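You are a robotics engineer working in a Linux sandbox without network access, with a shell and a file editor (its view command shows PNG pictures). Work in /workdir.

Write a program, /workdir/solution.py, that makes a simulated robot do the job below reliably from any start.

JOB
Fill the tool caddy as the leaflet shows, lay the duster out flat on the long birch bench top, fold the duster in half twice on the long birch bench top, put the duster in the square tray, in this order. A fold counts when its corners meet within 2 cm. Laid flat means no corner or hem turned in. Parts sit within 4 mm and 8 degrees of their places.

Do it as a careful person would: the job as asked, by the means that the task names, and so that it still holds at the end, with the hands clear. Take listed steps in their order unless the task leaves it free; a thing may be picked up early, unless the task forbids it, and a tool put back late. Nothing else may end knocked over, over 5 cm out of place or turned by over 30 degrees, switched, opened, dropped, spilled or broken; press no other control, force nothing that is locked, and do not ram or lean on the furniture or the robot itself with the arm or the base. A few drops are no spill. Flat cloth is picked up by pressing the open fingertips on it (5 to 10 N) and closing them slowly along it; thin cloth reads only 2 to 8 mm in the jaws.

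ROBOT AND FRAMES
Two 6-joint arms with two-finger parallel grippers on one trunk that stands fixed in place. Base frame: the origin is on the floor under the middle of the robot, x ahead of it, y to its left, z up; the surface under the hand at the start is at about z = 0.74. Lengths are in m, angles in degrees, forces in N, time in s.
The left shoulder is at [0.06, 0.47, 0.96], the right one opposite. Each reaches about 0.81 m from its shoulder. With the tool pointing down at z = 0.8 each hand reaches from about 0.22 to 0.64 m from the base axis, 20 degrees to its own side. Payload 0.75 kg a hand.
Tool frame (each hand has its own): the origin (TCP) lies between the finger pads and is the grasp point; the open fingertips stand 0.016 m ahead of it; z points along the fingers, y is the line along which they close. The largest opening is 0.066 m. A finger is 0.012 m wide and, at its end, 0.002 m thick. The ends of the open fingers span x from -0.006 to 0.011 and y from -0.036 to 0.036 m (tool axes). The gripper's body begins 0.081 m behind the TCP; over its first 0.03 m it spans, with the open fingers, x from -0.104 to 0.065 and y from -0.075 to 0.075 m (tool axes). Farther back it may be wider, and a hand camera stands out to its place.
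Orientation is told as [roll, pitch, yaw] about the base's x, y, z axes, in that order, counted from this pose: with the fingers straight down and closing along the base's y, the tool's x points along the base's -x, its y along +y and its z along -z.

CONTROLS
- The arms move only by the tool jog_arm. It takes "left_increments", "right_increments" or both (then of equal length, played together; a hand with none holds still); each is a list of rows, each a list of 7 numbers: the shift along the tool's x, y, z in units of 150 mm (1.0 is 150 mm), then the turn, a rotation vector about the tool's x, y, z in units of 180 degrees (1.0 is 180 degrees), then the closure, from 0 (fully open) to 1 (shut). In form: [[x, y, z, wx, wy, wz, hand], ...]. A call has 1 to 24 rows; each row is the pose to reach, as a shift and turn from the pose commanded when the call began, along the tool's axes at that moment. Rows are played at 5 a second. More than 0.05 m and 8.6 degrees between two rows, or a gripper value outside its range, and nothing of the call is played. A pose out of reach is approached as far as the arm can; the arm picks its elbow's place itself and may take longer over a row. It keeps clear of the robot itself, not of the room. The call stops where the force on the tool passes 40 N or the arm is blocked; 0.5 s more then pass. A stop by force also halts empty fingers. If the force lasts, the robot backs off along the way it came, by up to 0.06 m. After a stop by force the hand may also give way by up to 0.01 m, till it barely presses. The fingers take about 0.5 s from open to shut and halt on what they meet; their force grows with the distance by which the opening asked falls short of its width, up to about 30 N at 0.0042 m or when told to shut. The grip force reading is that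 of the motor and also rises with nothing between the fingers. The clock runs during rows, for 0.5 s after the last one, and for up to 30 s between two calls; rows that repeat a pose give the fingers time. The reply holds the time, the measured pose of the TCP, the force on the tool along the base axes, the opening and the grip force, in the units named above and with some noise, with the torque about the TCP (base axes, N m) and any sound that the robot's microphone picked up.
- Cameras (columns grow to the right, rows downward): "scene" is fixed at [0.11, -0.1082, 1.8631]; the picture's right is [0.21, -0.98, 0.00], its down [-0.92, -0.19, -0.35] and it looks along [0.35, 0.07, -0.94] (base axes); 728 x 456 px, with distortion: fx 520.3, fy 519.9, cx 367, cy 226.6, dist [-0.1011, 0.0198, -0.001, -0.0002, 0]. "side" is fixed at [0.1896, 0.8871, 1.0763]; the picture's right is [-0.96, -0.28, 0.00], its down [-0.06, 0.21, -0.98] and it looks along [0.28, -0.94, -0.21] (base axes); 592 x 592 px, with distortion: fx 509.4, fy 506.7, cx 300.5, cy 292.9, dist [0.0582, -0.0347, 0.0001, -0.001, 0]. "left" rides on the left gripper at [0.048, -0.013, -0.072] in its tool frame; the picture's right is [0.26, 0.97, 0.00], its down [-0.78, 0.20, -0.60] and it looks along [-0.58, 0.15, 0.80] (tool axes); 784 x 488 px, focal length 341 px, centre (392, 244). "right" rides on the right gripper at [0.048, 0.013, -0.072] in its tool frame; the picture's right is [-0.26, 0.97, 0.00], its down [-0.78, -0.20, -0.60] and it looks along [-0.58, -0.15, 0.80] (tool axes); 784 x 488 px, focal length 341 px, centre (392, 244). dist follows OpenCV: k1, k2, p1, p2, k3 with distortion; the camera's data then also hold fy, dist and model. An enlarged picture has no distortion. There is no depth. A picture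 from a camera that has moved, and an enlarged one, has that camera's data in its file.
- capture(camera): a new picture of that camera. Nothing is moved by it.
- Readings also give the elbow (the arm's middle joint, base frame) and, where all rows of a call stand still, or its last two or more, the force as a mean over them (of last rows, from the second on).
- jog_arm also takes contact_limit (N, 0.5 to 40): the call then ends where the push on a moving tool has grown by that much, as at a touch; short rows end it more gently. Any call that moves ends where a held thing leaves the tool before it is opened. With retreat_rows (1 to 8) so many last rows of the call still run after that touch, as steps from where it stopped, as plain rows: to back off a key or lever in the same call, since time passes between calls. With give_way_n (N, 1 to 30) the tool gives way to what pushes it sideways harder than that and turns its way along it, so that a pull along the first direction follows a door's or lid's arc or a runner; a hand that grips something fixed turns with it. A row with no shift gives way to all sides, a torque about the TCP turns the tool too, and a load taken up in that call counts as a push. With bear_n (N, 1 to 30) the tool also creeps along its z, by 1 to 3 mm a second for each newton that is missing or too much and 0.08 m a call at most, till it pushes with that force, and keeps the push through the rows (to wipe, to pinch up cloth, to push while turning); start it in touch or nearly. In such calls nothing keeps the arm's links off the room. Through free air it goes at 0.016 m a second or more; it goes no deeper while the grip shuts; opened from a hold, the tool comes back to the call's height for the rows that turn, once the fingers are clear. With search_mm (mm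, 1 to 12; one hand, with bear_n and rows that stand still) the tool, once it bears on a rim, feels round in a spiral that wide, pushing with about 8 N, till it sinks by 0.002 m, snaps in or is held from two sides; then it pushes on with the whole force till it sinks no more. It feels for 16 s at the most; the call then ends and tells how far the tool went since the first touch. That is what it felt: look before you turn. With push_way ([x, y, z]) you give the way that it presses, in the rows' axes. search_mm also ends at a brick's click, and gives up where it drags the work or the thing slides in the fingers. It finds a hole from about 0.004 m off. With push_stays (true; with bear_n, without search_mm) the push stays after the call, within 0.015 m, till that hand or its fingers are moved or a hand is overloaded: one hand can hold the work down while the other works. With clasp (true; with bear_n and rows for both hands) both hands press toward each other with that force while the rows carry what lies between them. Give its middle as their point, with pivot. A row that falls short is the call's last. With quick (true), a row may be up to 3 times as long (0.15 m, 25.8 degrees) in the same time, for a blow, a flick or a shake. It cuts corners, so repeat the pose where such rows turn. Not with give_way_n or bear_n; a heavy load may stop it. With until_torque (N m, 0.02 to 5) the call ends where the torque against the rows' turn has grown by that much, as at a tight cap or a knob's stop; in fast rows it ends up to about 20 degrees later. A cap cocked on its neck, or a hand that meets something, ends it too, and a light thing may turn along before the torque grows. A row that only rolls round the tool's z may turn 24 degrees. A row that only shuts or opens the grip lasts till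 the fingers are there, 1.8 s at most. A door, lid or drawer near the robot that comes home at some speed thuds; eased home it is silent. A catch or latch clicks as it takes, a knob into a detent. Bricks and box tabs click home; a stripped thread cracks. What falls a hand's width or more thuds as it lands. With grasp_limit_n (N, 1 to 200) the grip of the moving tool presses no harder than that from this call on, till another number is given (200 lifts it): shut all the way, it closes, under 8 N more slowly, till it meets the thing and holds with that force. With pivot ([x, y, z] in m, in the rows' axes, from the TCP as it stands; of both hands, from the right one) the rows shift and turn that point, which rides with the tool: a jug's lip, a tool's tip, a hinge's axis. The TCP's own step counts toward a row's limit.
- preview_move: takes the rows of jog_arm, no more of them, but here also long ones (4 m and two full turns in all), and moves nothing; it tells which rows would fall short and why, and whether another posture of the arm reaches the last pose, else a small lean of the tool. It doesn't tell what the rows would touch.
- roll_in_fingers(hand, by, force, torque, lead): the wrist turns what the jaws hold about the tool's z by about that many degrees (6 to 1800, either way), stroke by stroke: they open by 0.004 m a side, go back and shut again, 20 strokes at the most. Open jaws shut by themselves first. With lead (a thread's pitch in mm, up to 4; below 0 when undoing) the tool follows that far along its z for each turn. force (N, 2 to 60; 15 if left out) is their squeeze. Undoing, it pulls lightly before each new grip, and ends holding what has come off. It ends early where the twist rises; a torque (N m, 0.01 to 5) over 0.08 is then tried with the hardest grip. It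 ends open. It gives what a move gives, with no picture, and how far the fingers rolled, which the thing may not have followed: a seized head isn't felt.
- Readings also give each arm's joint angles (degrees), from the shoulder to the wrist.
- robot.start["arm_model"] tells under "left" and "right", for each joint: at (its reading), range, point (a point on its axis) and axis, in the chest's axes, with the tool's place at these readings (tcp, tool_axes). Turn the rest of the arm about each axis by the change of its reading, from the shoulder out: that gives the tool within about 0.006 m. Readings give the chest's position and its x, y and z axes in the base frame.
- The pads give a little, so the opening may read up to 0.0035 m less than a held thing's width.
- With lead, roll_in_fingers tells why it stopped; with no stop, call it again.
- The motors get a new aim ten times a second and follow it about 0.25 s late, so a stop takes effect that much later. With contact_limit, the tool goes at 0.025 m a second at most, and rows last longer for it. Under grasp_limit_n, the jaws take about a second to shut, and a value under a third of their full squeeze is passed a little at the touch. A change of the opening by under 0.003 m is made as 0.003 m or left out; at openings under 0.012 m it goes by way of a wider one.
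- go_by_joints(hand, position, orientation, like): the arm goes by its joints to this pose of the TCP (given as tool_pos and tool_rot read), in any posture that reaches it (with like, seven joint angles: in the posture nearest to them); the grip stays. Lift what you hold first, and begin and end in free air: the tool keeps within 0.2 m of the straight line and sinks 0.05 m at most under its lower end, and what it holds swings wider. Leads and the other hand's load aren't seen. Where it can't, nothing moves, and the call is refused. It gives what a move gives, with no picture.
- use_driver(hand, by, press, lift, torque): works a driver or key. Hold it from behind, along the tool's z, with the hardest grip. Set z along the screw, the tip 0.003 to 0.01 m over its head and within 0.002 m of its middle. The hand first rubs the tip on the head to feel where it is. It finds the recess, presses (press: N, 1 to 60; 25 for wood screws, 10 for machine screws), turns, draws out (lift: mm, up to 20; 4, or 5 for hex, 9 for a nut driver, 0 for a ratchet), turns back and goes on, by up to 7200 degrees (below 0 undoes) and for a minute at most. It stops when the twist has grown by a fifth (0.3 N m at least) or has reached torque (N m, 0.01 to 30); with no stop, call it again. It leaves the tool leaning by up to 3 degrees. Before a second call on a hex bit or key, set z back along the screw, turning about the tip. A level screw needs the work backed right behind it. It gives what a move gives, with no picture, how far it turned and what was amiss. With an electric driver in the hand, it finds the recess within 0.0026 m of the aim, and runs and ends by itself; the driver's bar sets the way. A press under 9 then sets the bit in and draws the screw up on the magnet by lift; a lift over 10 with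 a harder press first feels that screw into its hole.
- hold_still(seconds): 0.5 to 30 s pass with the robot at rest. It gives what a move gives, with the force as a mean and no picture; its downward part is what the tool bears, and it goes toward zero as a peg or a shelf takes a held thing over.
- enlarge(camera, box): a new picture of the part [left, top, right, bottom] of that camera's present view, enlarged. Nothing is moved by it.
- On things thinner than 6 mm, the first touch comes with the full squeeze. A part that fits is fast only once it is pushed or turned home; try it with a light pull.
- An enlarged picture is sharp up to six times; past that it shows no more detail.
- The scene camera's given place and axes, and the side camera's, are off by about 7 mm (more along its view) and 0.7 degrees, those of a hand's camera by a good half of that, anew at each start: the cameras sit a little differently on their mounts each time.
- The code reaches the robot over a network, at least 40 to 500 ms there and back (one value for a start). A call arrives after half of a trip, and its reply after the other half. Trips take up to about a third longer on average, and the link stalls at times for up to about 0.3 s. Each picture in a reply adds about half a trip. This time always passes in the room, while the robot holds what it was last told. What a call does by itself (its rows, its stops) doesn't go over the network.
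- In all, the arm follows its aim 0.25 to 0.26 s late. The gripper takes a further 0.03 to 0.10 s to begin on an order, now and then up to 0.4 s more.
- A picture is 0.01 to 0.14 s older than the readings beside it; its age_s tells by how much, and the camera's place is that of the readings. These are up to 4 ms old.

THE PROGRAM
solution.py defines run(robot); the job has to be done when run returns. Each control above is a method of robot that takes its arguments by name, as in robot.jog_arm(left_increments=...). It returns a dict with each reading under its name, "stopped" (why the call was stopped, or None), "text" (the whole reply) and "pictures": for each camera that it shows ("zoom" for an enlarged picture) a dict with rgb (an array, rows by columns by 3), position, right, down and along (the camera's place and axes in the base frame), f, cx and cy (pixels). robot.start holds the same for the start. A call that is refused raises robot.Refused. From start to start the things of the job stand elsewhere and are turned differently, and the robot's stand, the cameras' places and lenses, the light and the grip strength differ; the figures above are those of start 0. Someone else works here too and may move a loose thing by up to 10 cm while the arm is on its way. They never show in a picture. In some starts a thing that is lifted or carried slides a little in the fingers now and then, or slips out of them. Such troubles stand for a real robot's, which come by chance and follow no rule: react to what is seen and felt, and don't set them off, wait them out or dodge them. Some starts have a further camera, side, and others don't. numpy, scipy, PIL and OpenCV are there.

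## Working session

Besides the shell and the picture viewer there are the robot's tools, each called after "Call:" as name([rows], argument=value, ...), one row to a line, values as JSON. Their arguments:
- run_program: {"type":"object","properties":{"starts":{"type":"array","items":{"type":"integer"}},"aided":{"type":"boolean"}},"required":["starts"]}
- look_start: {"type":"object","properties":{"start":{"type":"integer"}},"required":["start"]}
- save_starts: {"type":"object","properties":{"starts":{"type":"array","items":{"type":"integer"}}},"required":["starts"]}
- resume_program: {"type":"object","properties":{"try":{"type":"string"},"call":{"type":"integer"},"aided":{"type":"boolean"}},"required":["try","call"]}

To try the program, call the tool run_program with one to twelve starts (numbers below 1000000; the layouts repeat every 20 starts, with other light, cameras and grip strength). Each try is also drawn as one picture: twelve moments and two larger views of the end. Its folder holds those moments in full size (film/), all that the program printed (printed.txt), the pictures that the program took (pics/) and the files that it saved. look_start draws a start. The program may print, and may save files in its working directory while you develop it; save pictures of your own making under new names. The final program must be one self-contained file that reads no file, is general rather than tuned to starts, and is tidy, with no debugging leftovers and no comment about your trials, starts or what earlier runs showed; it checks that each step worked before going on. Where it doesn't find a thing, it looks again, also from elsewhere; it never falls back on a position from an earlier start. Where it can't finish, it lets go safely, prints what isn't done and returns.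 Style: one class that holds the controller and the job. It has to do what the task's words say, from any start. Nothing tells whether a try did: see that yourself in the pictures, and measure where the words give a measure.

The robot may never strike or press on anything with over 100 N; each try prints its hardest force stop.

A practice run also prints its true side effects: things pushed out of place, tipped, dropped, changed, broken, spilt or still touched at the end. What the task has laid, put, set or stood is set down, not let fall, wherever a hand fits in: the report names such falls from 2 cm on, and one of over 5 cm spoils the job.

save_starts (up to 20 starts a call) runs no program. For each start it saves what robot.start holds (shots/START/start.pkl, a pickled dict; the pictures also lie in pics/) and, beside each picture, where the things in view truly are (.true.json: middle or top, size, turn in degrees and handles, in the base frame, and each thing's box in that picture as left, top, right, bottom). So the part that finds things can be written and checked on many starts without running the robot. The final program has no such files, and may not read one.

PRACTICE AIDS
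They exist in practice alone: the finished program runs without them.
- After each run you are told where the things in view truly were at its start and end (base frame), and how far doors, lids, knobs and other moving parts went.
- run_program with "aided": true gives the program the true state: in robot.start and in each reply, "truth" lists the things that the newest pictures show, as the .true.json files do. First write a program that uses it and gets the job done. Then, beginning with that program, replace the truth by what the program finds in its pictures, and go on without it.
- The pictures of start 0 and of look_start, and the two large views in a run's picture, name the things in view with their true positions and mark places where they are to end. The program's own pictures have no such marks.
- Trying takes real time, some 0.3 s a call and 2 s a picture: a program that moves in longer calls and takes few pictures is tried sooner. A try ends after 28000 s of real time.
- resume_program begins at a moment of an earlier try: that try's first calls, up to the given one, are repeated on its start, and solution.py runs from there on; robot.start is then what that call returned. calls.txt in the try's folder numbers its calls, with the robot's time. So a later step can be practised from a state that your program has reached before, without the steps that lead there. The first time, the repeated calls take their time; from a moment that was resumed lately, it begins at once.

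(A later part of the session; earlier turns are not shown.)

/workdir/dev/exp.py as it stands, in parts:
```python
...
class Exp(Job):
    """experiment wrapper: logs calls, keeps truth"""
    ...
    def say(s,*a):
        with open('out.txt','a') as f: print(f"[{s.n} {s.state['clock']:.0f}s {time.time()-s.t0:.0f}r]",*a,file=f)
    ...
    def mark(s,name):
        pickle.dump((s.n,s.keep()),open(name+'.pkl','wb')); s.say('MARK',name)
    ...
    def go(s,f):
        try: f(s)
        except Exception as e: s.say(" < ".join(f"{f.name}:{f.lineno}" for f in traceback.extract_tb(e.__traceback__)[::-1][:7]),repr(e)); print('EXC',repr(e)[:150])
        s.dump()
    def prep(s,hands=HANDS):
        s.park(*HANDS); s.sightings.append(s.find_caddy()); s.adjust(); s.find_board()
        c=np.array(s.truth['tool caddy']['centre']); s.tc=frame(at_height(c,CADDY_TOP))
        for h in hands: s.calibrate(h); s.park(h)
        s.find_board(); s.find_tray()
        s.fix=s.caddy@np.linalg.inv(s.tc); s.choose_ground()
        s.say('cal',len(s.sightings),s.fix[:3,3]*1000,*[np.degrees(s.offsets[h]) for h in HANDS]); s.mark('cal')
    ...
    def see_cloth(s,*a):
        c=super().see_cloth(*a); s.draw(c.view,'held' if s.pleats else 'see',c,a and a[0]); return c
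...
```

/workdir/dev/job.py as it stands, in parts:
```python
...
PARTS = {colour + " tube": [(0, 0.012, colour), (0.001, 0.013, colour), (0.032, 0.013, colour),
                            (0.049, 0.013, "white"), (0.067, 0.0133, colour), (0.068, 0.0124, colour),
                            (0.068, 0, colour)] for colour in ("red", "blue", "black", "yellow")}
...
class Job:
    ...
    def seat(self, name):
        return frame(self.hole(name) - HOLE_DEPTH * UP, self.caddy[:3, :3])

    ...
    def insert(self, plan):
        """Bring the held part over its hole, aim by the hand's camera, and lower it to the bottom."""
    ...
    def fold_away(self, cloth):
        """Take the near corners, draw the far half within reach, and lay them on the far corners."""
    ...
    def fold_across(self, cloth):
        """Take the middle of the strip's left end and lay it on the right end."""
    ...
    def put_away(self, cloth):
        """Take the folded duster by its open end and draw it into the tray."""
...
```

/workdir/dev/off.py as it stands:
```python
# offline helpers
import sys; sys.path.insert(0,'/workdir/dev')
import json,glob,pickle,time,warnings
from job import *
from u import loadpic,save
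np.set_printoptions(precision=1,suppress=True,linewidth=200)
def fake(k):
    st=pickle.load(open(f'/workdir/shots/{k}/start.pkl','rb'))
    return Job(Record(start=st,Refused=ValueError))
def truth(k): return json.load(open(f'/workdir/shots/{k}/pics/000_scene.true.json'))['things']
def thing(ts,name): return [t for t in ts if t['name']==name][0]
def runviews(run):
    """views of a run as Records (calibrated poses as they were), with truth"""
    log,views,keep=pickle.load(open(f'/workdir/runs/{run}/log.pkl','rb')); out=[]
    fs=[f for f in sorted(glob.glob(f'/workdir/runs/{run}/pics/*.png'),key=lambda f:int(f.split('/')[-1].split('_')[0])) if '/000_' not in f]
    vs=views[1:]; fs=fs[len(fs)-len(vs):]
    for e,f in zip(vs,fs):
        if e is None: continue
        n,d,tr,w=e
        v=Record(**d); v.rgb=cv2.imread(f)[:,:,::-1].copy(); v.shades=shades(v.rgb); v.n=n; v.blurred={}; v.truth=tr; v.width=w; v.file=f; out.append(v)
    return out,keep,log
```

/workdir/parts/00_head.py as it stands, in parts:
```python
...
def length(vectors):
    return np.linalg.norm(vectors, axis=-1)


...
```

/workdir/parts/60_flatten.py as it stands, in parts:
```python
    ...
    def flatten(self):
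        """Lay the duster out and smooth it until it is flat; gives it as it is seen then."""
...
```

```bash
cd /workdir && cat parts/60_flatten.py parts/70_fold.py; cat dev/exp.py
```

```text
    # ---- Laying the duster flat ----

    def crookedness(self, cloth, left, right):
        """How far the nearer part of the outline strays from the line between two tips."""
        across = np.cross(UP, unit(right.point - left.point))
        offsets = np.roll((cloth.outline - left.point) @ across, -left.index)
        arcs = np.split(offsets, [(right.index - left.index) % len(offsets)])
        return min(np.abs(arc).max() for arc in arcs)

    def recall_tips(self, cloth):
        """A tip that was just held is as likely a corner as before; the one that trailed last is one."""
        for tip in cloth.tips:
            away = min((length(tip.point - grip.point) for grip in self.released), default=1.0)
            tip.fresh = away > 0.06
        for grip in self.released:
            near = [tip for tip in cloth.tips if length(tip.point - grip.point) < 0.06]
            if near:
                tip = min(near, key=lambda tip: tip.angle)
                tip.trust = max(grip.trust * (1.0 if tip.angle < 105 else 0.5), tip.trust * (cloth.share > 0.8))
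        if self.released and cloth.tips:
            first, last = self.released[0].point, self.released[-1].point
            along = unit(last - first)
            tail = max(cloth.tips, key=lambda tip: length(tip.point - first - along * (along @ (tip.point - first))))
            tail.trust = max(tail.trust, 0.75 * np.exp(-(max(0.0, tail.angle - 100) / 20) ** 2))

    def edge_grips(self, cloth):
        """Pairs of tips with a straight piece of hem between them, each with its merit."""
        for left, right in permutations(cloth.tips, 2):
            span = length(left.point - right.point)
            if 0.17 < span < 0.32 and (left.fresh or right.fresh):
                crooked = self.crookedness(cloth, left, right)
                merit = (0.4 + 1.1 * left.trust + 0.9 * right.trust + 8 * min(0.0, span - 0.27)
                         + 0.7 * (left.fresh and right.fresh and span > 0.255)
                         - min(max(0.0, crooked - 0.012) / 0.03, 1.0))
                yield Record(merit=merit, grips=[self.hem_grip(cloth, tip.point, other.point, tip.trust)
                                                 for tip, other in ((left, right), (right, left))])

    def kite_grips(self, cloth):
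        """The head of a duster that was drawn out by a corner, and a point on its broader flank."""
        for head in cloth.tips:
            rays = cloth.outline - head.point
            tail = rays[length(rays).argmax()]
            if length(tail) > 0.335 and head.angle < 100 and len(self.released) == 1:
                flanks = np.flatnonzero(np.abs(length(rays) - 0.27) < 0.005)
                widths = rays[flanks] @ np.cross(UP, unit(tail))
                flank = self.describe_tip(cloth, flanks[np.abs(widths).argmax()])
                head.trust, flank.trust = max(head.trust, min(0.9, (length(tail) - 0.33) / 0.07)), 0.0
                yield Record(merit=0.3 + 1.3 * head.trust + 12 * min(widths.max(), -widths.min(), 0.035),
                             grips=[self.tip_grip(head), self.tip_grip(flank)])

    def near_grips(self, cloth):
        trusts = [max((tip.trust for tip in cloth.tips if length(tip.point - corner) < 0.03), default=0.0)
                  for corner in cloth.corners]
        return [self.hem_grip(cloth, cloth.corners[own], cloth.corners[1 - own], trusts[own]) for own in (0, 1)]

    def within_reach(self, grips):
        """How far ahead the farther of two grips may lie for the hands to take them; None if nowhere."""
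        for ahead in np.arange(0.26, 0.15, -0.02):
            bounds = self.spot(-0.05, DUSTER), self.spot(ahead, 0.01)
            if self.plan_pair(*(grip._replace(point=np.clip(grip.point, *bounds)) for grip in grips)):
                return ahead
        return None

    def fetch(self, plans, goal):
        """Bring the far hem within reach by the near one."""
        span = self.take_near_hem(plans)
        if span and self.draw_near(span, goal):
            self.lead_pair([(max(0.01, 0.22 - goal), 0.015)], span)
        self.let_go()

    def open_further(self, cloth, daring):
        """Choose the most promising way to lay the duster out anew, and do it."""
        self.recall_tips(cloth)
        ways = [Record(merit=tip.trust + 2 * length(tip.point - cloth.middle) - tip.angle / 200 + 0.4 * tip.fresh
                       - 2 * max(0.0, cloth.share - 0.55), grips=[self.tip_grip(tip)], along=heading(tip.inward))
                for tip in cloth.tips]
        if cloth.share > 0.35:
            ways += [*self.kite_grips(cloth), *self.edge_grips(cloth)]
        near = cloth.share > 0.5 and self.plan_pair(*self.near_grips(cloth))
        if near:
            ways.append(Record(merit=2.5 * cloth.share - 1.2, grips=self.near_grips(cloth)))
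        for way in ways:
            way.merit += daring * self.chance.normal()
            way.tried = False
        while ways:
            way = ways.pop(np.argmax([way.merit for way in ways]))
            if len(way.grips) == 1:
                if plan := self.plan_pinch("right", way.grips[0], way.along, either_way=True):
                    self.say('DRAG', round(way.merit, 1), round(plan.trust, 1))
                    return self.drag_out(plan)
            elif way.tried:
                if goal := self.within_reach(way.grips):
                    self.say('FETCH', round(way.merit, 1), round(goal, 2))
                    return self.fetch(near, goal - 0.01)
            elif plans := self.plan_pair(*way.grips):
                self.say('SPREAD', round(way.merit, 1), *[round(plan.trust, 1) for plan in plans])
                return self.spread(*plans)
            elif near:
                ways.append(Record(merit=way.merit - 0.3, grips=way.grips, tried=True))

    def stroke_out(self, cloth):
        """Smooth the next corner or hem that may be turned in; tells whether there was one."""
        strokes = []
        for own, other in ((1, 2), (0, 3), (2, 1), (3, 0), (1, 0), (0, 1), (2, 3), (3, 2)):
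            side = cloth.corners[own] - cloth.corners[other]
            if length(side) < 0.279:
                outward, inward = unit(side), unit(cloth.middle - cloth.corners[own])
                pin = cloth.corners[own] - 0.045 * outward + 0.018 * unit(inward - outward * (outward @ inward))
                strokes.append(((own, other), pin, outward))
        for own, (corner, gap) in enumerate(zip(cloth.corners, cloth.gaps)):
            if gap > 0.008:
                outward = turn(cloth.yaw * UP) @ unit(CORNERS[own])
                strokes.append(((own, own), corner - min(2 * gap + 0.015, 0.06) * outward, outward))
        for name, pin, outward in strokes:
            if name not in self.smoothed:
                self.smoothed.append(name)
                if self.smooth(pin, outward):
                    self.say('SMOOTH', *name)
                    return True
        return False

    def is_flat(self, cloth, leeway=0.0):
        return (cloth.share > 0.92 - 3 * leeway and cloth.sides.min() > 0.275 - leeway
                and cloth.gaps.max() < 0.011 + leeway)

    def flatten(self):
        """Lay the duster out and smooth it until it is flat; gives it as it is seen then."""
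        best, stale = 0.0, 0
        for lays in range(24):
            cloth = self.see_cloth()
            self.mark(f'it{lays}')
            while (cloth.share > 0.75 and cloth.sides.min() > 0.22 and cloth.sides.max() < 0.31
                   and self.stroke_out(cloth)):
                cloth = self.see_cloth()
            if self.is_flat(cloth, 0.001 * max(0, lays - 8)):
                return cloth
            best, stale = max(best, cloth.share), (stale + 1) * (cloth.share < best + 0.02)
            self.open_further(cloth, min(0.05 + 0.05 * stale, 0.4))
        raise RuntimeError("the duster did not come out flat")

    # ---- Folding the duster and putting it away ----

    def fold_away(self, cloth):
        """Take the near corners, draw the far half within reach, and lay them on the far corners."""
        plans = self.plan_pair(*self.near_grips(cloth))
        goal = self.within_reach([self.hem_grip(cloth, *cloth.corners[pair]) for pair in ([3, 2], [2, 3])])
        span = plans and self.take_near_hem(plans)
        if span and self.lead_cloth({plan.hand: [plan.point + (-0.012, 0, 0.012)] for plan in plans}):
            hems = self.hem_lengths(self.see_cloth())
            self.say('hems', hems * 1000)
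            cloth = self.draw_near(span, min(goal or 0.16, 0.19), hems[1] - hems[0])
            if cloth:
                far_right, far_left = cloth.corners[2:]
                along = unit(far_right - far_left)
                onward = np.cross(UP, along)
                self.lead_cloth({hand: [(far_left + far_right) / 2 + SIDE[hand] * span / 2 * along
                                        - (hem + short) * onward + height * UP
                                        for short, height in ((0.14, 0.11), (0.095, 0.1), (0.04, 0.062),
                                                              (0.002, 0.02), (-0.004, 0.009))]
                                 for hand, hem in zip(HANDS, hems)}, 0.015)
                self.tails('fold1')
        self.let_go()

    def fold_across(self, cloth):
        """Take the middle of the strip's left end and lay it on the right end."""
        start, end = cloth.corners[[0, 3]].mean(0), cloth.corners[1:3].mean(0)
        onward = unit(end - start)
        grip = Grip(start + 0.006 * onward, 0.03, 15, 0.0, -2 * DEGREE * onward)
        plan = self.plan_pinch("right", grip, heading(onward) + np.pi / 2, either_way=True)
        if not plan:
            return
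        if self.pinch(plan):
            for short, height, tilt in ((0.27, 0.05, 0), (0.21, 0.095, 0), (0.15, 0.11, 10), (0.09, 0.085, 20),
                                        (0.045, 0.05, 30), (0.02, 0.014, 30)):
                plan.tilt = tilt * DEGREE * np.cross(UP, onward)
                self.lead_cloth({"right": [end - short * onward + height * UP]}, 0.015)
                self.side('fold2')
            self.rep('right')
        self.let_go()

    def put_away(self, cloth):
        """Take the folded duster by its open end and draw it into the tray."""
        start, end = cloth.corners[[0, 3]].mean(0), cloth.corners[1:3].mean(0)
        onward = unit(end - start)
        plan = self.plan_pinch("right", Grip(end - 0.016 * onward, 0.04, 15), heading(onward) + np.pi / 2, either_way=True)
        if not plan:
            return
        if self.pinch(plan):
            way = turn(((heading(self.tray[:, 0]) + np.pi / 4) % (np.pi / 2) - np.pi / 4) * UP) @ [0, -1, 0]
            self.lead_cloth({"right": [plan.point - 0.04 * onward + 0.07 * UP, plan.point - 0.05 * onward + 0.17 * UP]}, 0.02)
            self.side('carry')
            plan.yaw += wrapped(heading(way) - heading(onward))
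            self.lead_cloth({"right": [at_height(self.tray[:3, 3] + ahead * way, BENCH + height) for ahead, height in (
                (-0.1, 0.17), (-0.07, 0.125), (0.0, 0.08), (0.045, 0.02))]}, 0.02)
            self.side('tray')
        self.let_go()
import sys,time,pickle,traceback
from job import *
import job
np.set_printoptions(precision=1,suppress=True,linewidth=200)
class Exp(Job):
    """experiment wrapper: logs calls, keeps truth"""
    def __init__(s,robot,resume=None,closure=None):
        s.n=0; s.t0=time.time(); s.log=[]; s.truth={}; s.views=[]; s.note(robot.start)
        if resume is None:
            super().__init__(robot); s.sidepic=robot.start['pictures'].get('side'); return
        s.robot=robot; s.state=robot.start; s.restore(resume); s.sightings=[]; s.views=[None]
        if not hasattr(s,'sidepic'): s.sidepic=pickle.load(open(f"/workdir/shots/{resume.split('start')[1].split('/')[0]}/start.pkl",'rb'))['pictures']['side']
        s.smoothed=[]; s.pleats={}; s.released=getattr(s,'released',[]); s.misses=0; s.choose_ground()
        if 'left_tool_pos' not in s.state: s.call('hold_still',seconds=.5)
        for h in HANDS:
            s.lead[h]=np.zeros(6); s.lead[h][1:3]=s.strain(h); s.closure[h]=1. if s.opening(h)<.012 else 1-s.opening(h)/FULL_OPENING
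    def note(s,r):
        if r.get('truth'):
            s.all=r['truth']
            for t in r['truth']: s.truth[t['name']]=t
    def call(s,control,**kw):
        r=super().call(control,**kw); s.n+=1; s.note(r)
        s.log.append((control,kw,{k:v for k,v in r.items() if k not in('pictures','text')}))
        if r.get('stopped') and 'contact_limit' not in kw: s.say('STOP',r['stopped'])
        return r
    def view(s,camera,picture):
        v=super().view(camera,picture)
        s.views.append((s.n,{k:x for k,x in vars(v).items() if k not in('rgb','shades','blurred')},getattr(s,'all',None),s.state.get(camera+'_gripper_width'))); return v
    def say(s,*a):
        with open('out.txt','a') as f: print(f"[{s.n} {s.state['clock']:.0f}s {time.time()-s.t0:.0f}r]",*a,file=f)
    def keep(s):
        return {k:v for k,v in vars(s).items() if k not in('robot','state','log','views','n','t0','truth','all','sightings')}
    def mark(s,name):
        pickle.dump((s.n,s.keep()),open(name+'.pkl','wb')); s.say('MARK',name)
    def restore(s,path):
        n,d=pickle.load(open(path,'rb')); vars(s).update(d); s.n=n
    def dump(s): pickle.dump((s.log,s.views,s.keep()),open('log.pkl','wb'))
    def go(s,f):
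        try: f(s)
        except Exception as e: s.say(" < ".join(f"{f.name}:{f.lineno}" for f in traceback.extract_tb(e.__traceback__)[::-1][:7]),repr(e)); print('EXC',repr(e)[:150])
        s.dump()
    def prep(s,hands=HANDS):
        s.park(*HANDS); s.sightings.append(s.find_caddy()); s.adjust(); s.find_board()
        c=np.array(s.truth['tool caddy']['centre']); s.tc=frame(at_height(c,CADDY_TOP))
        for h in hands: s.calibrate(h); s.park(h)
        s.find_board(); s.find_tray()
        s.fix=s.caddy@np.linalg.inv(s.tc); s.choose_ground()
        s.say('cal',len(s.sightings),s.fix[:3,3]*1000,*[np.degrees(s.offsets[h]) for h in HANDS]); s.mark('cal')
    def check(s,tag,plan):
        ts=[t for t in s.all if any(k in t['name'] for k in('tube','dropper','punch'))]
        P=s.pose(plan.hand)@plan.held; mid=carry(P,s.shapes[plan.name].height/2*UP); t=min(ts,key=lambda t:length(np.array(t['centre'])-mid))
        hole=np.array(s.truth['tool caddy']['centre'])+turn(np.radians(s.truth['tool caddy']['yaw']+90)*UP)@[*HOLES[plan.name],0]; hole[2]=.759
        e=mid-plan.goal[:3,3]; tr=np.array(t['centre'])-hole
        s.say(tag,'foot',(P[:3,3]-plan.goal[:3,3])*1000,'est-true',(e-tr)*1000,'tilt',round(np.degrees(np.arccos(P[2,2])),1),t['tilt'],'yaw',t['yaw'],'F',s.state[plan.hand+'_wrist_force'])
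    def survey(s):
        old=dict(s.parts); super().survey()
        T=parts_of(s.all,s.fix); s.say('survey',*[f"{n[:3]}:"+('LOST' if n not in s.parts else 'IN' if s.seated(n) else ('lie' if s.parts[n][2,2]<.7 else '')+(f"{length(carry(s.parts[n],.034*UP)-carry(T[n],.034*UP))*1000:.0f}" if n in T else '?')) for n in PARTS],s.truth['tool caddy']['centre'],s.truth['tool caddy']['yaw'])
    def pinched(s,p):
        d=length(s.corners()-p.point); s.say('pinch',p.hand,'corner',d.argmin(),round(d.min()*1000),'lean',f'{np.degrees(np.arccos(-p.pose[2,2])):.0f}/{np.degrees(wrapped(p.yaw-p.along)):.0f}','w',round(s.opening(p.hand)*1000,1))
    def corners(s): return carry(s.fix,s.truth['duster']['own_corners'])
    def see_cloth(s,*a):
        c=super().see_cloth(*a); s.draw(c.view,'held' if s.pleats else 'see',c,a and a[0]); return c
    def snap(s,tag=''):
        m=s.spot(.135,.135); v=s.look_down(m[:2]-.22,m[:2]+.22); s.draw(v,tag)
    def draw(s,v,tag,c=None,mid=()):
        m=s.origin; lo,hi=m[:2]-(.04,.36),m[:2]+(.40,.03)
        if len(mid): lo,hi=mid[:2]-(.22,.195),mid[:2]+(.22,.195)
        g=ground(lo,hi,BENCH+.003,.001)[::-1,::-1]
        t=np.ascontiguousarray(np.nan_to_num(sample(v.rgb.astype(np.float32),project(v,g))).astype(np.uint8))
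        px=lambda p:(int((g[0,0,1]-p[1])*1000),int((g[0,0,0]-p[0])*1000))
        if c:
            for q in c.tips: cv2.line(t,px(q.point),px(q.point+.016*q.inward),(0,0,255),1); cv2.putText(t,f'{q.angle:.0f}/{q.trust*10:.0f}',px(q.point-.012*q.inward),0,.45,(0,0,255),1)
        msg=[tag,c and round(c.share,2)]
        if 'duster' in s.truth:
            d=s.truth['duster']
            for i,p in enumerate(s.corners()): cv2.circle(t,px(p),2,(255,0,0),-1); cv2.putText(t,str(i),px(p-[.004,.004,0]),0,.5,(255,0,0),1)
            msg+=['open',d['lies_open'],'top',d['top_z'],((s.corners()-m)*[1000,-1000,1000]).round().astype(int).tolist()]
        if c: msg+=['quad',((c.corners-m)[:,:2]*[1000,-1000]).round().astype(int).tolist(),'sides',(c.sides*1000).round().astype(int),'gaps',(c.gaps*1000).round().astype(int)]
        cv2.imwrite(f's{s.n:03d}_{tag}.png',t[:,:,::-1]); s.say(*msg)
    def hand(s,h,tag=''):
        v=s.look(h); c=project(v,s.fingertip(h)).astype(int); im=v.rgb[max(0,c[1]-110):c[1]+150,max(0,c[0]-130):c[0]+130]
        cv2.imwrite(f's{s.n:03d}_{h[0]}{tag}.png',im[:,:,::-1])
    def tails(s,tag=''):
        C=s.corners(); s.say(tag,*[f"{h[0]} tip {((s.fingertip(h)-s.origin)*[1000,-1000,1000]).round()} corner {((C[length(C-s.fingertip(h)).argmin()]-s.fingertip(h))*[1000,-1000,1000]).round()}" for h in s.pleats])
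    def variant(s):
        n=int(open('/workdir/v/n').read()); open('/workdir/v/n','w').write(str(n+1)); s.say('VARIANT',n); return n
    def rep(s,h,tag=''): s.say(tag,h,s.fingertip(h)*1000,'F',s.state[h+'_wrist_force'],'w',s.opening(h),s.state[h+'_finger_force'],s.state['stopped'])
    def side(s,tag=''):
        p=s.sidepic
        if p is None or not getattr(s,'sides',False): return
        from u import proj
        c=s.caddy[:3,3]; uv=proj(p,np.array([[x,c[1]-y,z] for x in (c[0]-.27,c[0]+.12) for y in (.28,.4) for z in (.73,1.17)]))
        box=np.clip(np.r_[uv.min(0),uv.max(0)],0,591).astype(int).tolist()
        r=s.robot.enlarge(camera='side',box=box); s.note(r); z=r['pictures']['zoom']['rgb']; s.n+=1; s.views.append(None)
        if 'duster' in s.truth: s.say('side',tag,((s.corners()-s.origin)*[1000,-1000,1000]).round().astype(int).tolist())
        k=440/max(z.shape); cv2.imwrite(f's{s.n:03d}_side_{tag}.png',cv2.resize(z,None,fx=k,fy=k,interpolation=cv2.INTER_AREA)[:,:,::-1])
COL=['black','blue','red','yellow']
def parts_of(ts,fix=np.eye(4)):
    out={}; tubes=[t for t in ts if t['name']=='parts tube']
    if len(tubes)<4: tubes=[]
    for n,t in list(zip([c+' tube' for c in COL],tubes))+[(n,t) for t in ts for n in('dropper','punch') if n in t['name']]:
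        R=turn([0,0,np.radians(t['yaw'])])
        if t['tilt']>45: R=np.array([[0,1,0],[0,0,-1],[-1,0,0.]])
        out[n]=fix@frame(np.array(t['centre'])-R[:,2]*t['size'][2]/2,R)
    return out
def closeup(s,q,tag,size=.045):
    """scene close-up round a point, with true corners"""
    v=s.look_down(q[:2]-size-.01,q[:2]+size+.01); cell=size*2/225
    g=ground(q[:2]-size,q[:2]+size,BENCH+.003,cell)[::-1,::-1]
    t=np.ascontiguousarray(np.nan_to_num(sample(v.rgb.astype(np.float32),project(v,g))).astype(np.uint8))[:225,:225].copy()
    for i,p in enumerate(s.corners()):
        px=(int((g[0,0,1]-p[1])/cell),int((g[0,0,0]-p[0])/cell)); cv2.circle(t,px,2,(255,0,0),-1); cv2.putText(t,f'{i} z{(p[2]-BENCH)*1000:.0f}',px,0,.45,(255,0,0),1)
    cv2.imwrite(f's{s.n:03d}_c{tag}.png',t[:,:,::-1]); s.say('closeup',tag,((s.corners()-s.origin)*[1000,-1000,1000]).round().astype(int).tolist(),s.truth['duster']['lies_open'])
Exp.closeup=closeup
```

```bash
cd /workdir && cat parts/10_motion.py
```

```text
class Job:
    """The arms' controller and the job. A step that cannot be done raises RuntimeError."""

    def __init__(self, robot):
        self.robot = robot
        self.state = robot.start
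        self.links = {hand: self.measure_links(hand) for hand in HANDS}
        self.offsets = {hand: np.zeros(6) for hand in HANDS}
        self.lead = {hand: np.zeros(6) for hand in HANDS}
        self.closure = {hand: 0.0 for hand in HANDS}
        self.mounts = {camera: np.zeros(6) for camera in HANDS + ("scene",)}
        self.casts = {camera: np.zeros(3, np.float32) for camera in self.mounts}
        self.scene = None
        self.scene = self.view("scene", robot.start["pictures"]["scene"])
        self.sightings = []
        self.caddy = self.board = self.tray = self.origin = None
        self.parts = {}
        self.pleats, self.released, self.smoothed, self.misses = {}, [], [], 0
        self.chance = np.random.default_rng(1)
        self.shapes = {name: mesh(profile) for name, profile in PARTS.items()}

    # ---- Kinematics ----

    def measure_links(self, hand):
        model = self.robot.start["arm_model"][hand]
        shoulder, elbow, wrist = np.array(model["point"])[[1, 3, 5]]
        upper = elbow - shoulder
        outward = upper @ turn([0, 0, SIDE[hand] * model["at"][0] * DEGREE])[:, 0]
        return Record(shoulder=shoulder + self.state["chest position"], upper=length(upper),
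                      crook=np.arctan2(outward, upper[2]) - model["at"][1] * DEGREE,
                      fore=length(wrist - elbow), hand=length(model["tcp"] - wrist))

    def forward(self, hand, joints):
        """The tool's pose at six joint angles."""
        links, side = self.links[hand], SIDE[hand]
        waist = turn([0, 0, side * joints[0]])
        fore = waist @ turn([0, joints[1] + joints[2] - np.pi / 2, 0])
        axes = (fore @ turn([side * joints[3], 0, 0]) @ turn([0, joints[4], 0])
                @ turn([side * joints[5], 0, 0]) @ FLANGE)
        upper = waist @ turn([0, joints[1] + links.crook, 0]) @ UP
        return frame(links.shoulder + links.upper * upper + links.fore * fore[:, 0]
                     + links.hand * axes[:, 2], axes)

    def inverse(self, hand, pose):
        """The joint angles for a tool pose; out of reach, the arm is stretched toward it."""
        links, side = self.links[hand], SIDE[hand]
        wrist = pose[:3, 3] - links.hand * pose[:3, 2] - links.shoulder
        cosine = (wrist @ wrist - links.upper ** 2 - links.fore ** 2) / (2 * links.upper * links.fore)
        bend = np.arccos(np.clip(cosine, -1, 1))
        raised = np.arctan2(length(wrist[:2]), wrist[2]) - np.arctan2(
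            links.fore * np.sin(bend), links.upper + links.fore * np.cos(bend))
        fore = turn([0, 0, heading(wrist)]) @ turn([0, raised + bend - np.pi / 2, 0])
        rest = fore.T @ pose[:3, :3] @ FLANGE.T
        return np.array([side * heading(wrist), raised - links.crook, bend + links.crook,
                         side * np.arctan2(rest[1, 0], -rest[2, 0]),
                         np.arccos(np.clip(rest[0, 0], -1, 1)),
                         side * np.arctan2(rest[0, 1], rest[0, 2])])

    def slack(self, hand, *poses):
        """How far the joints stay from their limits at these poses; negative if out of reach."""
        joints = np.array([self.inverse(hand, pose) for pose in poses])
        return min((joints - JOINT_LOW).min(), (JOINT_HIGH - joints).min())

    def read_joints(self, hand):
        angles = Rotation.from_euler("xyz", self.state[hand + "_tool_rot"], degrees=True)
        return self.inverse(hand, frame(self.state[hand + "_tool_pos"],
                                        angles.as_matrix() @ FINGERS_DOWN))

    def joints(self, hand):
        return self.read_joints(hand) + self.offsets[hand]

    def pose(self, hand):
        """Where the tool truly is, as far as the calibration tells."""
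        return self.forward(hand, self.joints(hand))

    def opening(self, hand):
        return self.state[hand + "_gripper_width"]

    # ---- Motion ----

    def call(self, control, **arguments):
        reply = getattr(self.robot, control)(**arguments)
        if "left_tool_pos" in reply:
            self.state = reply
        return reply

    def play(self, courses, closures=None, **options):
        """Play rows of joint angles for one or both hands; tells why they were stopped, if so.

        Friction leaves each joint behind its command, so the command is kept ahead by that play.
        """
        courses = {hand: np.c_[course, np.broadcast_to((closures or self.closure)[hand], len(course))]
                   for hand, course in courses.items()}
        while all(map(len, courses.values())):
            rows, aims = {}, {}
            for hand, course in self.subdivide(courses).items():
                last, lead, wanted = self.joints(hand), self.lead[hand], self.lead[hand]
                start = self.forward(hand, last + lead - self.offsets[hand])
                rows[hand + "_increments"], courses[hand] = [], course[24:]
                for joints, grip in zip(course[:24, :6], course[:24, 6]):
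                    wanted = np.clip(wanted + 3 * (joints - last), np.minimum(wanted, JOINT_PLAY[0]),
                                     np.maximum(wanted, JOINT_PLAY[1]))
                    lead = lead + np.clip(wanted - lead, -0.7 * DEGREE, 0.7 * DEGREE)
                    step = difference(start, self.forward(hand, joints + lead - self.offsets[hand]))
                    rows[hand + "_increments"].append(
                        np.r_[step[:3] / 0.15, step[3:] / np.pi, grip].tolist())
                    last, aims[hand] = joints, (joints + lead, float(grip))
            stopped = self.call("jog_arm", **rows, **options)["stopped"]
            for hand, (aim, grip) in aims.items():
                self.lead[hand] = np.clip(aim - self.joints(hand), *JOINT_PLAY) * (not stopped)
                self.lead[hand][1:3] = self.strain(hand)
                self.closure[hand] = grip
            if stopped:
                return stopped
        return None

    def subdivide(self, courses):
        """Put rows in between wherever a course would step farther than a row may."""
        courses = {hand: np.vstack([np.r_[self.joints(hand), course[0, 6]], course])
                   for hand, course in courses.items()}
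        count = len(next(iter(courses.values())))
        pieces = [max(self.rows_needed(hand, np.linspace(*course[row:row + 2, :6], 3), 0.036, 6.4)
                      for hand, course in courses.items()) for row in range(count - 1)]
        times = [row + piece / many for row, many in enumerate(pieces) for piece in range(1, many + 1)]
        return {hand: np.array([np.interp(times, range(count), column) for column in course.T]).T
                for hand, course in courses.items()}

    def strain(self, hand):
        """How far the shoulder's and elbow's commands lead the joints, judged by the force."""
        links, joints = self.links[hand], self.joints(hand)
        waist = turn([0, 0, SIDE[hand] * joints[0]])
        elbow = links.shoulder + links.upper * waist @ turn([0, joints[1] + links.crook, 0]) @ UP
        levers = carry(self.pose(hand), -links.hand * UP) - [links.shoulder, elbow]
        return -JOINT_GIVE * np.cross(levers, self.state[hand + "_wrist_force"]) @ waist[:, 1]

    def eased(self, hand, pose, pivot=0.0, margin=-0.04):
        """The pose, tilted outward about a point of the tool's axis until it is within reach."""
        point = carry(pose, pivot * UP)
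        outward = unit(at_height(point - self.links[hand].shoulder, 0))
        best = (-np.inf, pose)
        for tilt in range(80):
            axes = turn(np.cross(outward, UP) * tilt * DEGREE) @ pose[:3, :3]
            tilted = frame(point - pivot * axes[:, 2], axes)
            slack = self.slack(hand, tilted)
            if slack > best[0]:
                best = (slack, tilted)
            if slack > margin:
                break
        if self.inverse(hand, best[1])[2] < JOINT_LOW[2] - 0.08:
            return self.eased(hand, shifted(pose, -0.01 * outward), pivot, margin)
        return best[1]

    def between(self, hand, start, end, fractions):
        """Joint rows along a straight line, turning the way that the wrist can follow."""
        change = self.inverse(hand, end) - self.inverse(hand, start)
        spin = SIDE[hand] * (change[0] - change[5]) * UP
        tilt = turn_of(turn(-spin) @ end[:3, :3] @ start[:3, :3].T)
        margin = min(-0.04, self.slack(hand, start, end) - 0.01)
        poses = [frame(start[:3, 3] + part * (end[:3, 3] - start[:3, 3]),
                       turn(part * spin) @ turn(part * tilt) @ start[:3, :3]) for part in fractions]
        return [self.inverse(hand, self.eased(hand, pose, margin=margin)) for pose in poses]

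    def rows_needed(self, hand, course, stride, degrees=5.5):
        poses = [self.forward(hand, joints) for joints in course]
        steps = np.array([difference(a, b) for a, b in zip(poses, poses[1:])])
        size = max(length(steps[:, :3]).max() / stride, length(steps[:, 3:]).max() / DEGREE / degrees)
        return max(1, int(np.ceil(size * len(steps) - 0.01)))

    def move(self, paths, stride=0.031, **options):
        """Take hands through their waypoints together, in straight lines."""
        paths = {hand: [self.pose(hand)] + list(np.reshape(path, (-1, 4, 4)))
                 for hand, path in paths.items()}
        courses = {hand: [] for hand in paths}
        legs = len(next(iter(paths.values()))) - 1
        for leg in range(legs):
            ends = {hand: path[leg:leg + 2] for hand, path in paths.items()}
            count = max(self.rows_needed(hand, self.between(hand, *pair, np.linspace(0, 1, 7)), stride)
                        for hand, pair in ends.items())
            fractions = np.arange(1, count + 1) / count
            if leg == 0 and count > 2:
                fractions = np.r_[0.35 / count, fractions]
            if leg == legs - 1 and count > 1:
                fractions = np.r_[fractions[:-1], 1 - 0.3 / count, 1, 1]
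            for hand, pair in ends.items():
                courses[hand] += self.between(hand, *pair, fractions)
        return self.play(courses, **options)

    def settle(self, goals, tolerance=0.003, tries=3):
        """Correct small misses until the hands rest at their goals; tells the miss that is left."""
        for left in range(tries, -1, -1):
            misses = {hand: difference(goal, self.pose(hand)) for hand, goal in goals.items()}
            misses = {hand: np.hypot(length(miss[:3]), 0.05 * length(miss[3:]))
                      for hand, miss in misses.items()}
            off = {hand: goals[hand] for hand in goals if misses[hand] > tolerance}
            if not off or not left:
                return max(misses.values())
            self.move(off)

    def trim(self, hand, spot, target, tolerance=0.001, tries=5):
        """Swing the wrist, which has the least play, until a spot of the tool is over a target."""
        for _ in range(tries):
            pose = self.pose(hand)
            miss = at_height(target - carry(pose, spot), 0)
            if length(miss) < tolerance:
                return
            wrist = carry(pose, -self.links[hand].hand * UP)
            lever = carry(pose, spot) - wrist
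            swing = turn(0.7 * np.cross(UP, miss) / lever[2])
            self.move({hand: frame(wrist + swing @ (pose[:3, 3] - wrist), swing @ pose[:3, :3])})

    def creep(self, hand, spot, shift):
        """Shift a spot of the tool a little; sideways by swinging the wrist, which has least play."""
        pose = self.pose(hand)
        point = carry(pose, spot)
        lever = point - carry(pose, -self.links[hand].hand * UP)
        swing = turn(np.cross(UP, shift) / min(lever[2], -0.15))
        axes = swing @ pose[:3, :3]
        step = difference(pose, frame(point + shift - axes @ spot, axes))
        count = 1 + int(length(shift) / 0.003)
        return self.call("jog_arm", **{hand + "_increments": [
            [*map(float, np.r_[step[:3] / 0.15, step[3:] / np.pi] * row / count), self.closure[hand]]
            for row in range(1, count + 1)]})["stopped"]

    def lower(self, hand, spot, target, tolerance, gate=0.0):
        """Lower a spot of the tool to a target in small steps; tells how far above it that ended.

        The spot is kept over the target, and passes the height `gate` only once it is well so.
        It ends early where the arm no longer follows, which means a light touch.
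        """
        lag, waits = 0.0, 0
        miss = target - carry(self.pose(hand), spot)
        for _ in range(30):
            height, aside = -miss[2], at_height(miss, 0)
            if height < 0.0015 or lag > (0.004 if self.strain(hand)[0] > 1.6 * DEGREE else 0.012):
                break
            down = min(np.clip(0.5 * abs(height - gate), 0.003, 0.012), height + 0.001)
            if height < gate - 0.003:
                aside *= length(aside) > 0.002
            elif height < gate + 0.006 and length(aside) > tolerance and waits < 5:
                down, waits = 0.0005, waits + 1
            if self.creep(hand, spot, 0.7 * aside - down * UP):
                break
            miss = target - carry(self.pose(hand), spot)
            lag = max(0.0, lag + down - (height + miss[2]))
        self.lead[hand][1:3] = self.strain(hand)
        return -miss[2]

    def set_opening(self, hands, width, rows=2, **options):
        for_all = np.full(rows, 1 - width / FULL_OPENING)
        return self.play({hand: [self.joints(hand)] * rows for hand in hands},
                         {hand: for_all for hand in hands}, **options)

    def route(self, hand, goal, height):
        """Waypoints up to a safe height, across and down."""
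        here = self.pose(hand)
        return [self.eased(hand, shifted(pose, UP * max(0, height - pose[2, 3])))
                for pose in (here, goal)] + [goal]

    def travel(self, goals, height=0.93, tolerance=0.004):
        """Bring hands to their goals over the top of everything on the bench."""
        stopped = self.move({hand: self.route(hand, goal, height) for hand, goal in goals.items()})
        if not stopped:
            self.settle(goals, tolerance)
        return stopped

    def park(self, *hands):
        """Take hands back over the robot's own stand, out of the scene camera's way."""
        goals = {hand: self.forward(hand, PARKED) for hand in hands}
        goals = {hand: goal for hand, goal in goals.items()
                 if length(goal[:3, 3] - self.pose(hand)[:3, 3]) > 0.03}
        if goals:
            self.travel(goals, 0.97, 0.03)
```

```bash
cd /workdir && cat runs/029_start0/solution.py; cat cl.py grid.py strip.py; cat t4.py; cat build.py
```

```text
import sys; sys.path.insert(0,'/workdir/dev')
from exp import *
def main(s):
    s.prep(); s.parts={n:s.seat(n) for n in PARTS}
    for i in range(10):
        c=s.see_cloth(); s.mark(f'it{i}')
        if s.is_flat(c): break
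        if i==9: return
        s.flatten_once(c,0.1)
    s.sides=True
    s.say('FOLDA'); s.fold_away(c); c=s.see_cloth(); s.mark('f1')
    s.say('FOLDB'); s.fold_across(c); c=s.see_cloth(); s.mark('f2')
    s.say('PUT'); s.put_away(c); c=s.see_cloth(s.tray[:3,3],.2); s.mark('end')
def run(robot): Exp(robot).go(main)
import sys,glob,re
for d in sorted(glob.glob(f'/workdir/runs/{sys.argv[1]}_*'),key=lambda d:int(d.split('start')[1])):
    o=d.split('start')[1]+':'
    for l in open(d+'/out.txt'):
        w=l.split('] ',1)[-1].split()
        if not w: continue
        if w[0]=='see': o+=f" |{w[3] if len(w)>3 else w[1]}|"
        elif w[0]=='pinch': o+=f" {w[1][0].upper()}{w[3]}:{w[4]}/{w[-1]}"
        elif w[0]=='STOP': o+=' LEFT' if 'left the tool' in l else ' FORCE' if 'force' in l else ' STOP'
        elif w[0].isupper() and w[0]!='MARK': o+=' '+w[0][:2]+'('+','.join(x[0] if x in('True','False') else x for x in w[1:])+')'
        elif 'Error' in l or 'Refused' in l: o+=' '+l[:200]
    print(o)
import sys,glob,cv2,numpy as np,os
# grid.py run scale [pattern] [starts,comma] [first:last]: one row per start, its sNNN pictures
run,sc=sys.argv[1],float(sys.argv[2]); pat=sys.argv[3] if len(sys.argv)>3 else 'see'
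ds=sorted(glob.glob(f'/workdir/runs/{run}_*'),key=lambda d:int(d.split('start')[1]))
if len(sys.argv)>4 and sys.argv[4]: ds=[d for d in ds if d.split('start')[1] in sys.argv[4].split(',')]
sl=slice(*[int(x) if x else None for x in sys.argv[5].split(':')]) if len(sys.argv)>5 else slice(None)
rows=[]
for d in ds:
    ims=[]
    for f in sorted(glob.glob(f'{d}/s[0-9]*{pat}*.png'),key=lambda f:int(f.split('/s')[-1].split('_')[0]))[sl]:
        im=cv2.resize(cv2.imread(f),None,fx=sc,fy=sc,interpolation=cv2.INTER_AREA); cv2.putText(im,d.split('start')[1]+' '+f.split('/')[-1][1:-4].replace('_see',''),(3,13),0,.45,(0,0,0),1,cv2.LINE_AA); ims.append(im)
    if ims: rows.append(ims)
if max(map(len,rows))<=3 and len(rows)>2: rows=[[r[i] for r in rows if i<len(r)] for i in range(max(map(len,rows)))]
h=max(i.shape[0] for r in rows for i in r); w=max(i.shape[1] for r in rows for i in r)
M=np.zeros((len(rows)*h,max(map(len,rows))*w,3),np.uint8)
for a,r in enumerate(rows):
    for b,i in enumerate(r): M[a*h:a*h+i.shape[0],b*w:b*w+i.shape[1]]=i
if os.path.exists('/workdir/v/a.png'): os.remove('/workdir/v/a.png')
cv2.imwrite('/workdir/v/a.png',M); print(M.shape)
import sys,glob,cv2,numpy as np,os
# strip.py rundir cols size [pattern]: all sNNN pictures of a run, squeezed to size
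d,cols,sz=sys.argv[1],int(sys.argv[2]),int(sys.argv[3]); pats=(sys.argv[4] if len(sys.argv)>4 else '').split(',')
fs=[f for r in d.split(',') for f in sorted(glob.glob(f'/workdir/runs/{r}/s[0-9]*.png'),key=lambda f:int(f.split('/s')[-1].split('_')[0])) if any(p in f.split('/')[-1] for p in pats)]
if len(sys.argv)>5: fs=fs[slice(*[int(x) if x else None for x in sys.argv[5].split(':')])]
M=np.zeros((-(-len(fs)//cols)*sz,cols*sz,3),np.uint8)
for i,f in enumerate(fs):
    im=cv2.imread(f); k=sz/max(im.shape); im=cv2.resize(im,None,fx=k,fy=k,interpolation=cv2.INTER_AREA)[:sz,:sz].copy()
    cv2.putText(im,f.split('start')[1].replace('/s',' ')[:-4],(3,13),0,.45,(0,0,0),1,cv2.LINE_AA); M[i//cols*sz:,i%cols*sz:][:im.shape[0],:im.shape[1]]=im
cv2.imwrite('/workdir/v/a.png',M)
import sys; sys.path.insert(0,'/workdir/dev')
from offc import *
for s,c in cloths(sys.argv[1:]):
    if c.share>.85: print(c.tag,round(c.share,2),c.open,(c.sides*1000).round(),(c.gaps*1000).round(),s.is_flat(c))
s.parts={n:s.seat(n) for n in PARTS}
for o in (np.array([1.,0,0]),np.array([0,-1.,0])):
    p=s.plan_pinch('right',Grip(s.spot(.1,.2),.06,15,0,-2.5*DEGREE*o),heading(o)+np.pi/2,either_way=True)
    print([carry(p.pose,[0,y,FINGERTIP])-p.point for y in (-.03,.03)])
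# build.py [final]: joins parts/*.py into dev/job.py (and solution.py with "final")
import glob,sys
src='\n'.join(open(f).read().rstrip('\n')+'\n' for f in sorted(glob.glob('/workdir/parts/*.py')))
src=src.replace('\n\n\n\n','\n\n\n')
compile(src,'job.py','exec')
open('/workdir/dev/job.py','w').write(src)
if 'final' in sys.argv: open('/workdir/solution.py','w').write(src)
print(len(src.splitlines()),'lines')
```

```bash
cd /workdir && sed -i 's/print(\[carry(p.pose,\[0,y,FINGERTIP\])-p.point for y in (-.03,.03)\])/print(o,[(carry(p.pose,[0,y,FINGERTIP])-p.point)*1000 for y in (-.03,.03)])/' t4.py && cat dev/offc.py && python build.py && python t4.py 024_start13 2>&1 | tail -20
```

```text
from off import *
class Off(Job):
    def __init__(s,keep): vars(s).update(keep); s.choose_ground()
    def park(s,*h): pass
    def look_down(s,*a): return s.v
    def say(s,*a): print(*a)
def cloths(pats):
    for pat in pats:
      for d in sorted(glob.glob(f'/workdir/runs/{pat}')):
        run=d.split('/')[-1]; vs,keep,log=runviews(run); s=Off(keep); ns={int(f.split('/s')[-1].split('_')[0]) for f in glob.glob(d+'/s*_see.png')}
        for v in vs:
            if v.n in ns and v.camera=='scene' and any(t['name']=='duster' for t in v.truth):
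                v.shades=v.shades-s.casts['scene']; s.v=v; c=s.see_cloth(); t=thing(v.truth,'duster'); c.true=carry(s.fix,t['own_corners']); c.open=t['lies_open']; c.tag=f'{run[:3]}.{run[9:]}.{v.n}'
                yield s,c
1534 lines
024.13.129 0.92 0.94 [298. 295. 297. 250.] [5. 4. 3. 6.] False
024.13.153 0.96 0.97 [298. 294. 300. 285.] [ 7.  4.  4. 12.] False
[1. 0. 0.] [array([30. ,  0. ,  1.3]), array([-30. ,   0. ,  -1.3])]
[ 0. -1.  0.] [array([  0. , -30. ,   1.3]), array([ 0. , 30. , -1.3])]
```

```bash
cd /workdir && python - <<'E'
import re
p='parts/60_flatten.py'; s=open(p).read()
s=s.replace("if length(side) < 0.279:","if length(side) < 0.286:").replace("if gap > 0.008:","if gap > 0.009:")
s=s.replace("""cloth.share > 0.92 - 3 * leeway and cloth.sides.min() > 0.275 - leeway
                and cloth.gaps.max() < 0.011 + leeway""","""cloth.share > 0.93 - 3 * leeway and cloth.sides.min() > 0.28 - leeway
                and cloth.gaps.max() < 0.014 + leeway""")
s=s.replace("for lays in range(24):","for lays in range(self.most_lays):")
open(p,'w').write(s)
E
python build.py
cat > solution.py <<'E'
import sys; sys.path.insert(0,'/workdir/dev')
from exp import *
def main(s):
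    s.most_lays=10
    s.prep(); s.parts={n:s.seat(n) for n in PARTS}
    c=s.flatten(); s.mark('flat')
    s.sides=True
    s.say('FOLDA'); s.fold_away(c); c=s.see_cloth(); s.mark('f1')
    s.say('FOLDB'); s.fold_across(c); c=s.see_cloth(); s.mark('f2')
    s.say('PUT'); s.put_away(c); c=s.see_cloth(s.tray[:3,3],.2); s.mark('end')
def run(robot): Exp(robot).go(main)
E
```

```text
1534 lines
```

Call:
run_program(starts=[0,1,4,13], aided=true)

```text
start 0: the program ran to its end; ended at 564 s after 235 calls; force stops 0; side effects: none; picture: runs/034_start0/film.png
truly, at the start (base frame, m): parts tube middle [0.394, 0.044, 0.783], turned 16.0 degrees; parts tube middle [0.456, 0.061, 0.783], turned 40.0 degrees; parts tube middle [0.456, 0.205, 0.783], turned 17.0 degrees; parts tube middle [0.387, 0.169, 0.783], turned -112.0 degrees; gear oil dropper middle [0.342, 0.16, 0.789], turned -168.0 degrees; round pin punch middle [0.43, 0.13, 0.791], turned -90.0 degrees; duster middle [0.494, -0.188, 0.756], its own corners [[0.578, -0.139, 0.741], [0.59, -0.223, 0.748], [0.405, -0.196, 0.741], [0.432, -0.128, 0.741]], 27% lying open; long birch bench top top [0.67, -0.16, 0.74], turned -90.0 degrees; square tray top [0.413, -0.469, 0.744], turned -93.0 degrees; tool caddy middle [0.535, 0.13, 0.766], turned -90.0 degrees; caddy board middle [0.45, 0.13, 0.744], turned -90.0 degrees
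truly, at the end (base frame, m): parts tube middle [0.393, 0.045, 0.783], turned 15.0 degrees; parts tube middle [0.456, 0.061, 0.783], turned 43.0 degrees; parts tube middle [0.456, 0.206, 0.783], turned 17.0 degrees; parts tube middle [0.387, 0.17, 0.783], turned -112.0 degrees; gear oil dropper middle [0.342, 0.161, 0.789], turned -168.0 degrees; round pin punch middle [0.43, 0.131, 0.791], turned -90.0 degrees; duster middle [0.408, -0.397, 0.751], its own corners [[0.467, -0.319, 0.741], [0.47, -0.317, 0.741], [0.491, -0.524, 0.755], [0.415, -0.476, 0.747]], 41% lying open; long birch bench top top [0.67, -0.16, 0.74], turned -90.0 degrees; square tray top [0.413, -0.469, 0.744], turned -93.0 degrees

start 1: the program ran to its end; ended at 662 s after 237 calls; force stops 0; side effects: none; picture: runs/034_start1/film.png
truly, at the start (base frame, m): parts tube middle [0.434, 0.011, 0.783], turned -151.0 degrees; parts tube middle [0.343, -0.004, 0.783], turned -90.0 degrees; parts tube middle [0.396, 0.151, 0.783], turned -112.0 degrees; parts tube middle [0.347, 0.077, 0.783], turned -90.0 degrees; gear oil dropper middle [0.441, 0.16, 0.789], turned -109.0 degrees; round pin punch middle [0.43, 0.08, 0.791], turned -90.0 degrees; duster middle [0.527, -0.223, 0.756], its own corners [[0.594, -0.164, 0.741], [0.623, -0.238, 0.744], [0.456, -0.223, 0.741], [0.489, -0.136, 0.741]], 26% lying open; long birch bench top top [0.67, -0.21, 0.74], turned -90.0 degrees; square tray top [0.397, -0.528, 0.744], turned -92.0 degrees; caddy board middle [0.45, 0.08, 0.744], turned -90.0 degrees; tool caddy middle [0.535, 0.08, 0.766], turned -90.0 degrees
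truly, at the end (base frame, m): parts tube middle [0.434, 0.011, 0.783], turned -149.0 degrees; parts tube middle [0.343, -0.004, 0.783], turned -88.0 degrees; parts tube middle [0.396, 0.151, 0.783], turned -112.0 degrees; parts tube middle [0.347, 0.077, 0.783], turned -91.0 degrees; gear oil dropper middle [0.441, 0.16, 0.789], turned -109.0 degrees; round pin punch middle [0.43, 0.08, 0.791], turned -90.0 degrees; duster middle [0.392, -0.453, 0.75], its own corners [[0.464, -0.593, 0.749], [0.455, -0.591, 0.745], [0.451, -0.316, 0.741], [0.459, -0.323, 0.741]], 47% lying open; long birch bench top top [0.67, -0.21, 0.74], turned -90.0 degrees; square tray top [0.397, -0.528, 0.744], turned -92.0 degrees

start 4: the program ran to its end; ended at 395 s after 164 calls; force stops 0; side effects: none; picture: runs/034_start4/film.png
truly, at the start (base frame, m): parts tube middle [0.405, 0.023, 0.783], turned -36.0 degrees; parts tube middle [0.351, 0.062, 0.783], turned 54.0 degrees; parts tube middle [0.3, 0.126, 0.783], turned -140.0 degrees; parts tube middle [0.406, 0.171, 0.783], turned -21.0 degrees; gear oil dropper middle [0.312, 0.194, 0.789], turned 117.0 degrees; round pin punch middle [0.38, 0.13, 0.791], turned -90.0 degrees; duster middle [0.465, -0.205, 0.756], its own corners [[0.542, -0.164, 0.741], [0.552, -0.248, 0.743], [0.377, -0.19, 0.741], [0.427, -0.111, 0.741]], 26% lying open; long birch bench top top [0.62, -0.16, 0.74], turned -90.0 degrees; square tray top [0.38, -0.457, 0.744], turned -95.0 degrees; caddy board middle [0.4, 0.13, 0.744], turned -90.0 degrees; tool caddy middle [0.485, 0.13, 0.766], turned -90.0 degrees
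truly, at the end (base frame, m): parts tube middle [0.401, 0.067, 0.762], turned 2.0 degrees; parts tube middle [0.351, 0.062, 0.783], turned 54.0 degrees; parts tube middle [0.3, 0.126, 0.783], turned -140.0 degrees; parts tube middle [0.406, 0.171, 0.783], turned -21.0 degrees; gear oil dropper middle [0.312, 0.194, 0.789], turned 117.0 degrees; round pin punch middle [0.38, 0.13, 0.791], turned -90.0 degrees; duster middle [0.376, -0.41, 0.756], its own corners [[0.377, -0.446, 0.746], [0.439, -0.361, 0.767], [0.487, -0.356, 0.765], [0.432, -0.507, 0.773]], 31% lying open; long birch bench top top [0.62, -0.16, 0.74], turned -90.0 degrees; square tray top [0.38, -0.457, 0.744], turned -95.0 degrees; caddy board middle [0.4, 0.13, 0.744], turned -90.0 degrees

start 13: the program ran to its end; ended at 540 s after 201 calls; force stops 1, the hardest at 40 N; side effects: ca blue on the floor; picture: runs/034_start13/film.png
truly, at the start (base frame, m): parts tube middle [0.44, 0.104, 0.783], turned -70.0 degrees; parts tube middle [0.365, 0.061, 0.783], turned -9.0 degrees; parts tube middle [0.455, 0.221, 0.783], turned 105.0 degrees; parts tube middle [0.365, 0.106, 0.783], turned 90.0 degrees; gear oil dropper middle [0.34, 0.234, 0.789], turned 2.0 degrees; round pin punch middle [0.43, 0.18, 0.791], turned -90.0 degrees; duster middle [0.424, -0.133, 0.758], its own corners [[0.506, -0.075, 0.741], [0.517, -0.162, 0.748], [0.333, -0.16, 0.743], [0.399, -0.049, 0.741]], 27% lying open; long birch bench top top [0.67, -0.11, 0.74], turned -90.0 degrees; square tray top [0.425, -0.406, 0.744], turned -85.0 degrees; caddy board middle [0.45, 0.18, 0.744], turned -90.0 degrees; tool caddy middle [0.535, 0.18, 0.766], turned -90.0 degrees; square tray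 middle [0.425, -0.406, 0.752], turned -85.0 degrees
truly, at the end (base frame, m): parts tube middle [0.44, 0.104, 0.783], turned -70.0 degrees; parts tube middle [0.524, -0.23, 0.013], turned -103.0 degrees; parts tube middle [0.455, 0.221, 0.783], turned 105.0 degrees; parts tube middle [0.365, 0.106, 0.783], turned 90.0 degrees; gear oil dropper middle [0.34, 0.234, 0.789], turned 2.0 degrees; round pin punch middle [0.43, 0.18, 0.791], turned -90.0 degrees; duster middle [0.404, -0.293, 0.76], its own corners [[0.499, -0.239, 0.741], [0.498, -0.225, 0.741], [0.409, -0.454, 0.762], [0.428, -0.288, 0.741]], 30% lying open; long birch bench top top [0.67, -0.11, 0.74], turned -90.0 degrees; square tray top [0.425, -0.406, 0.744], turned -85.0 degrees
```

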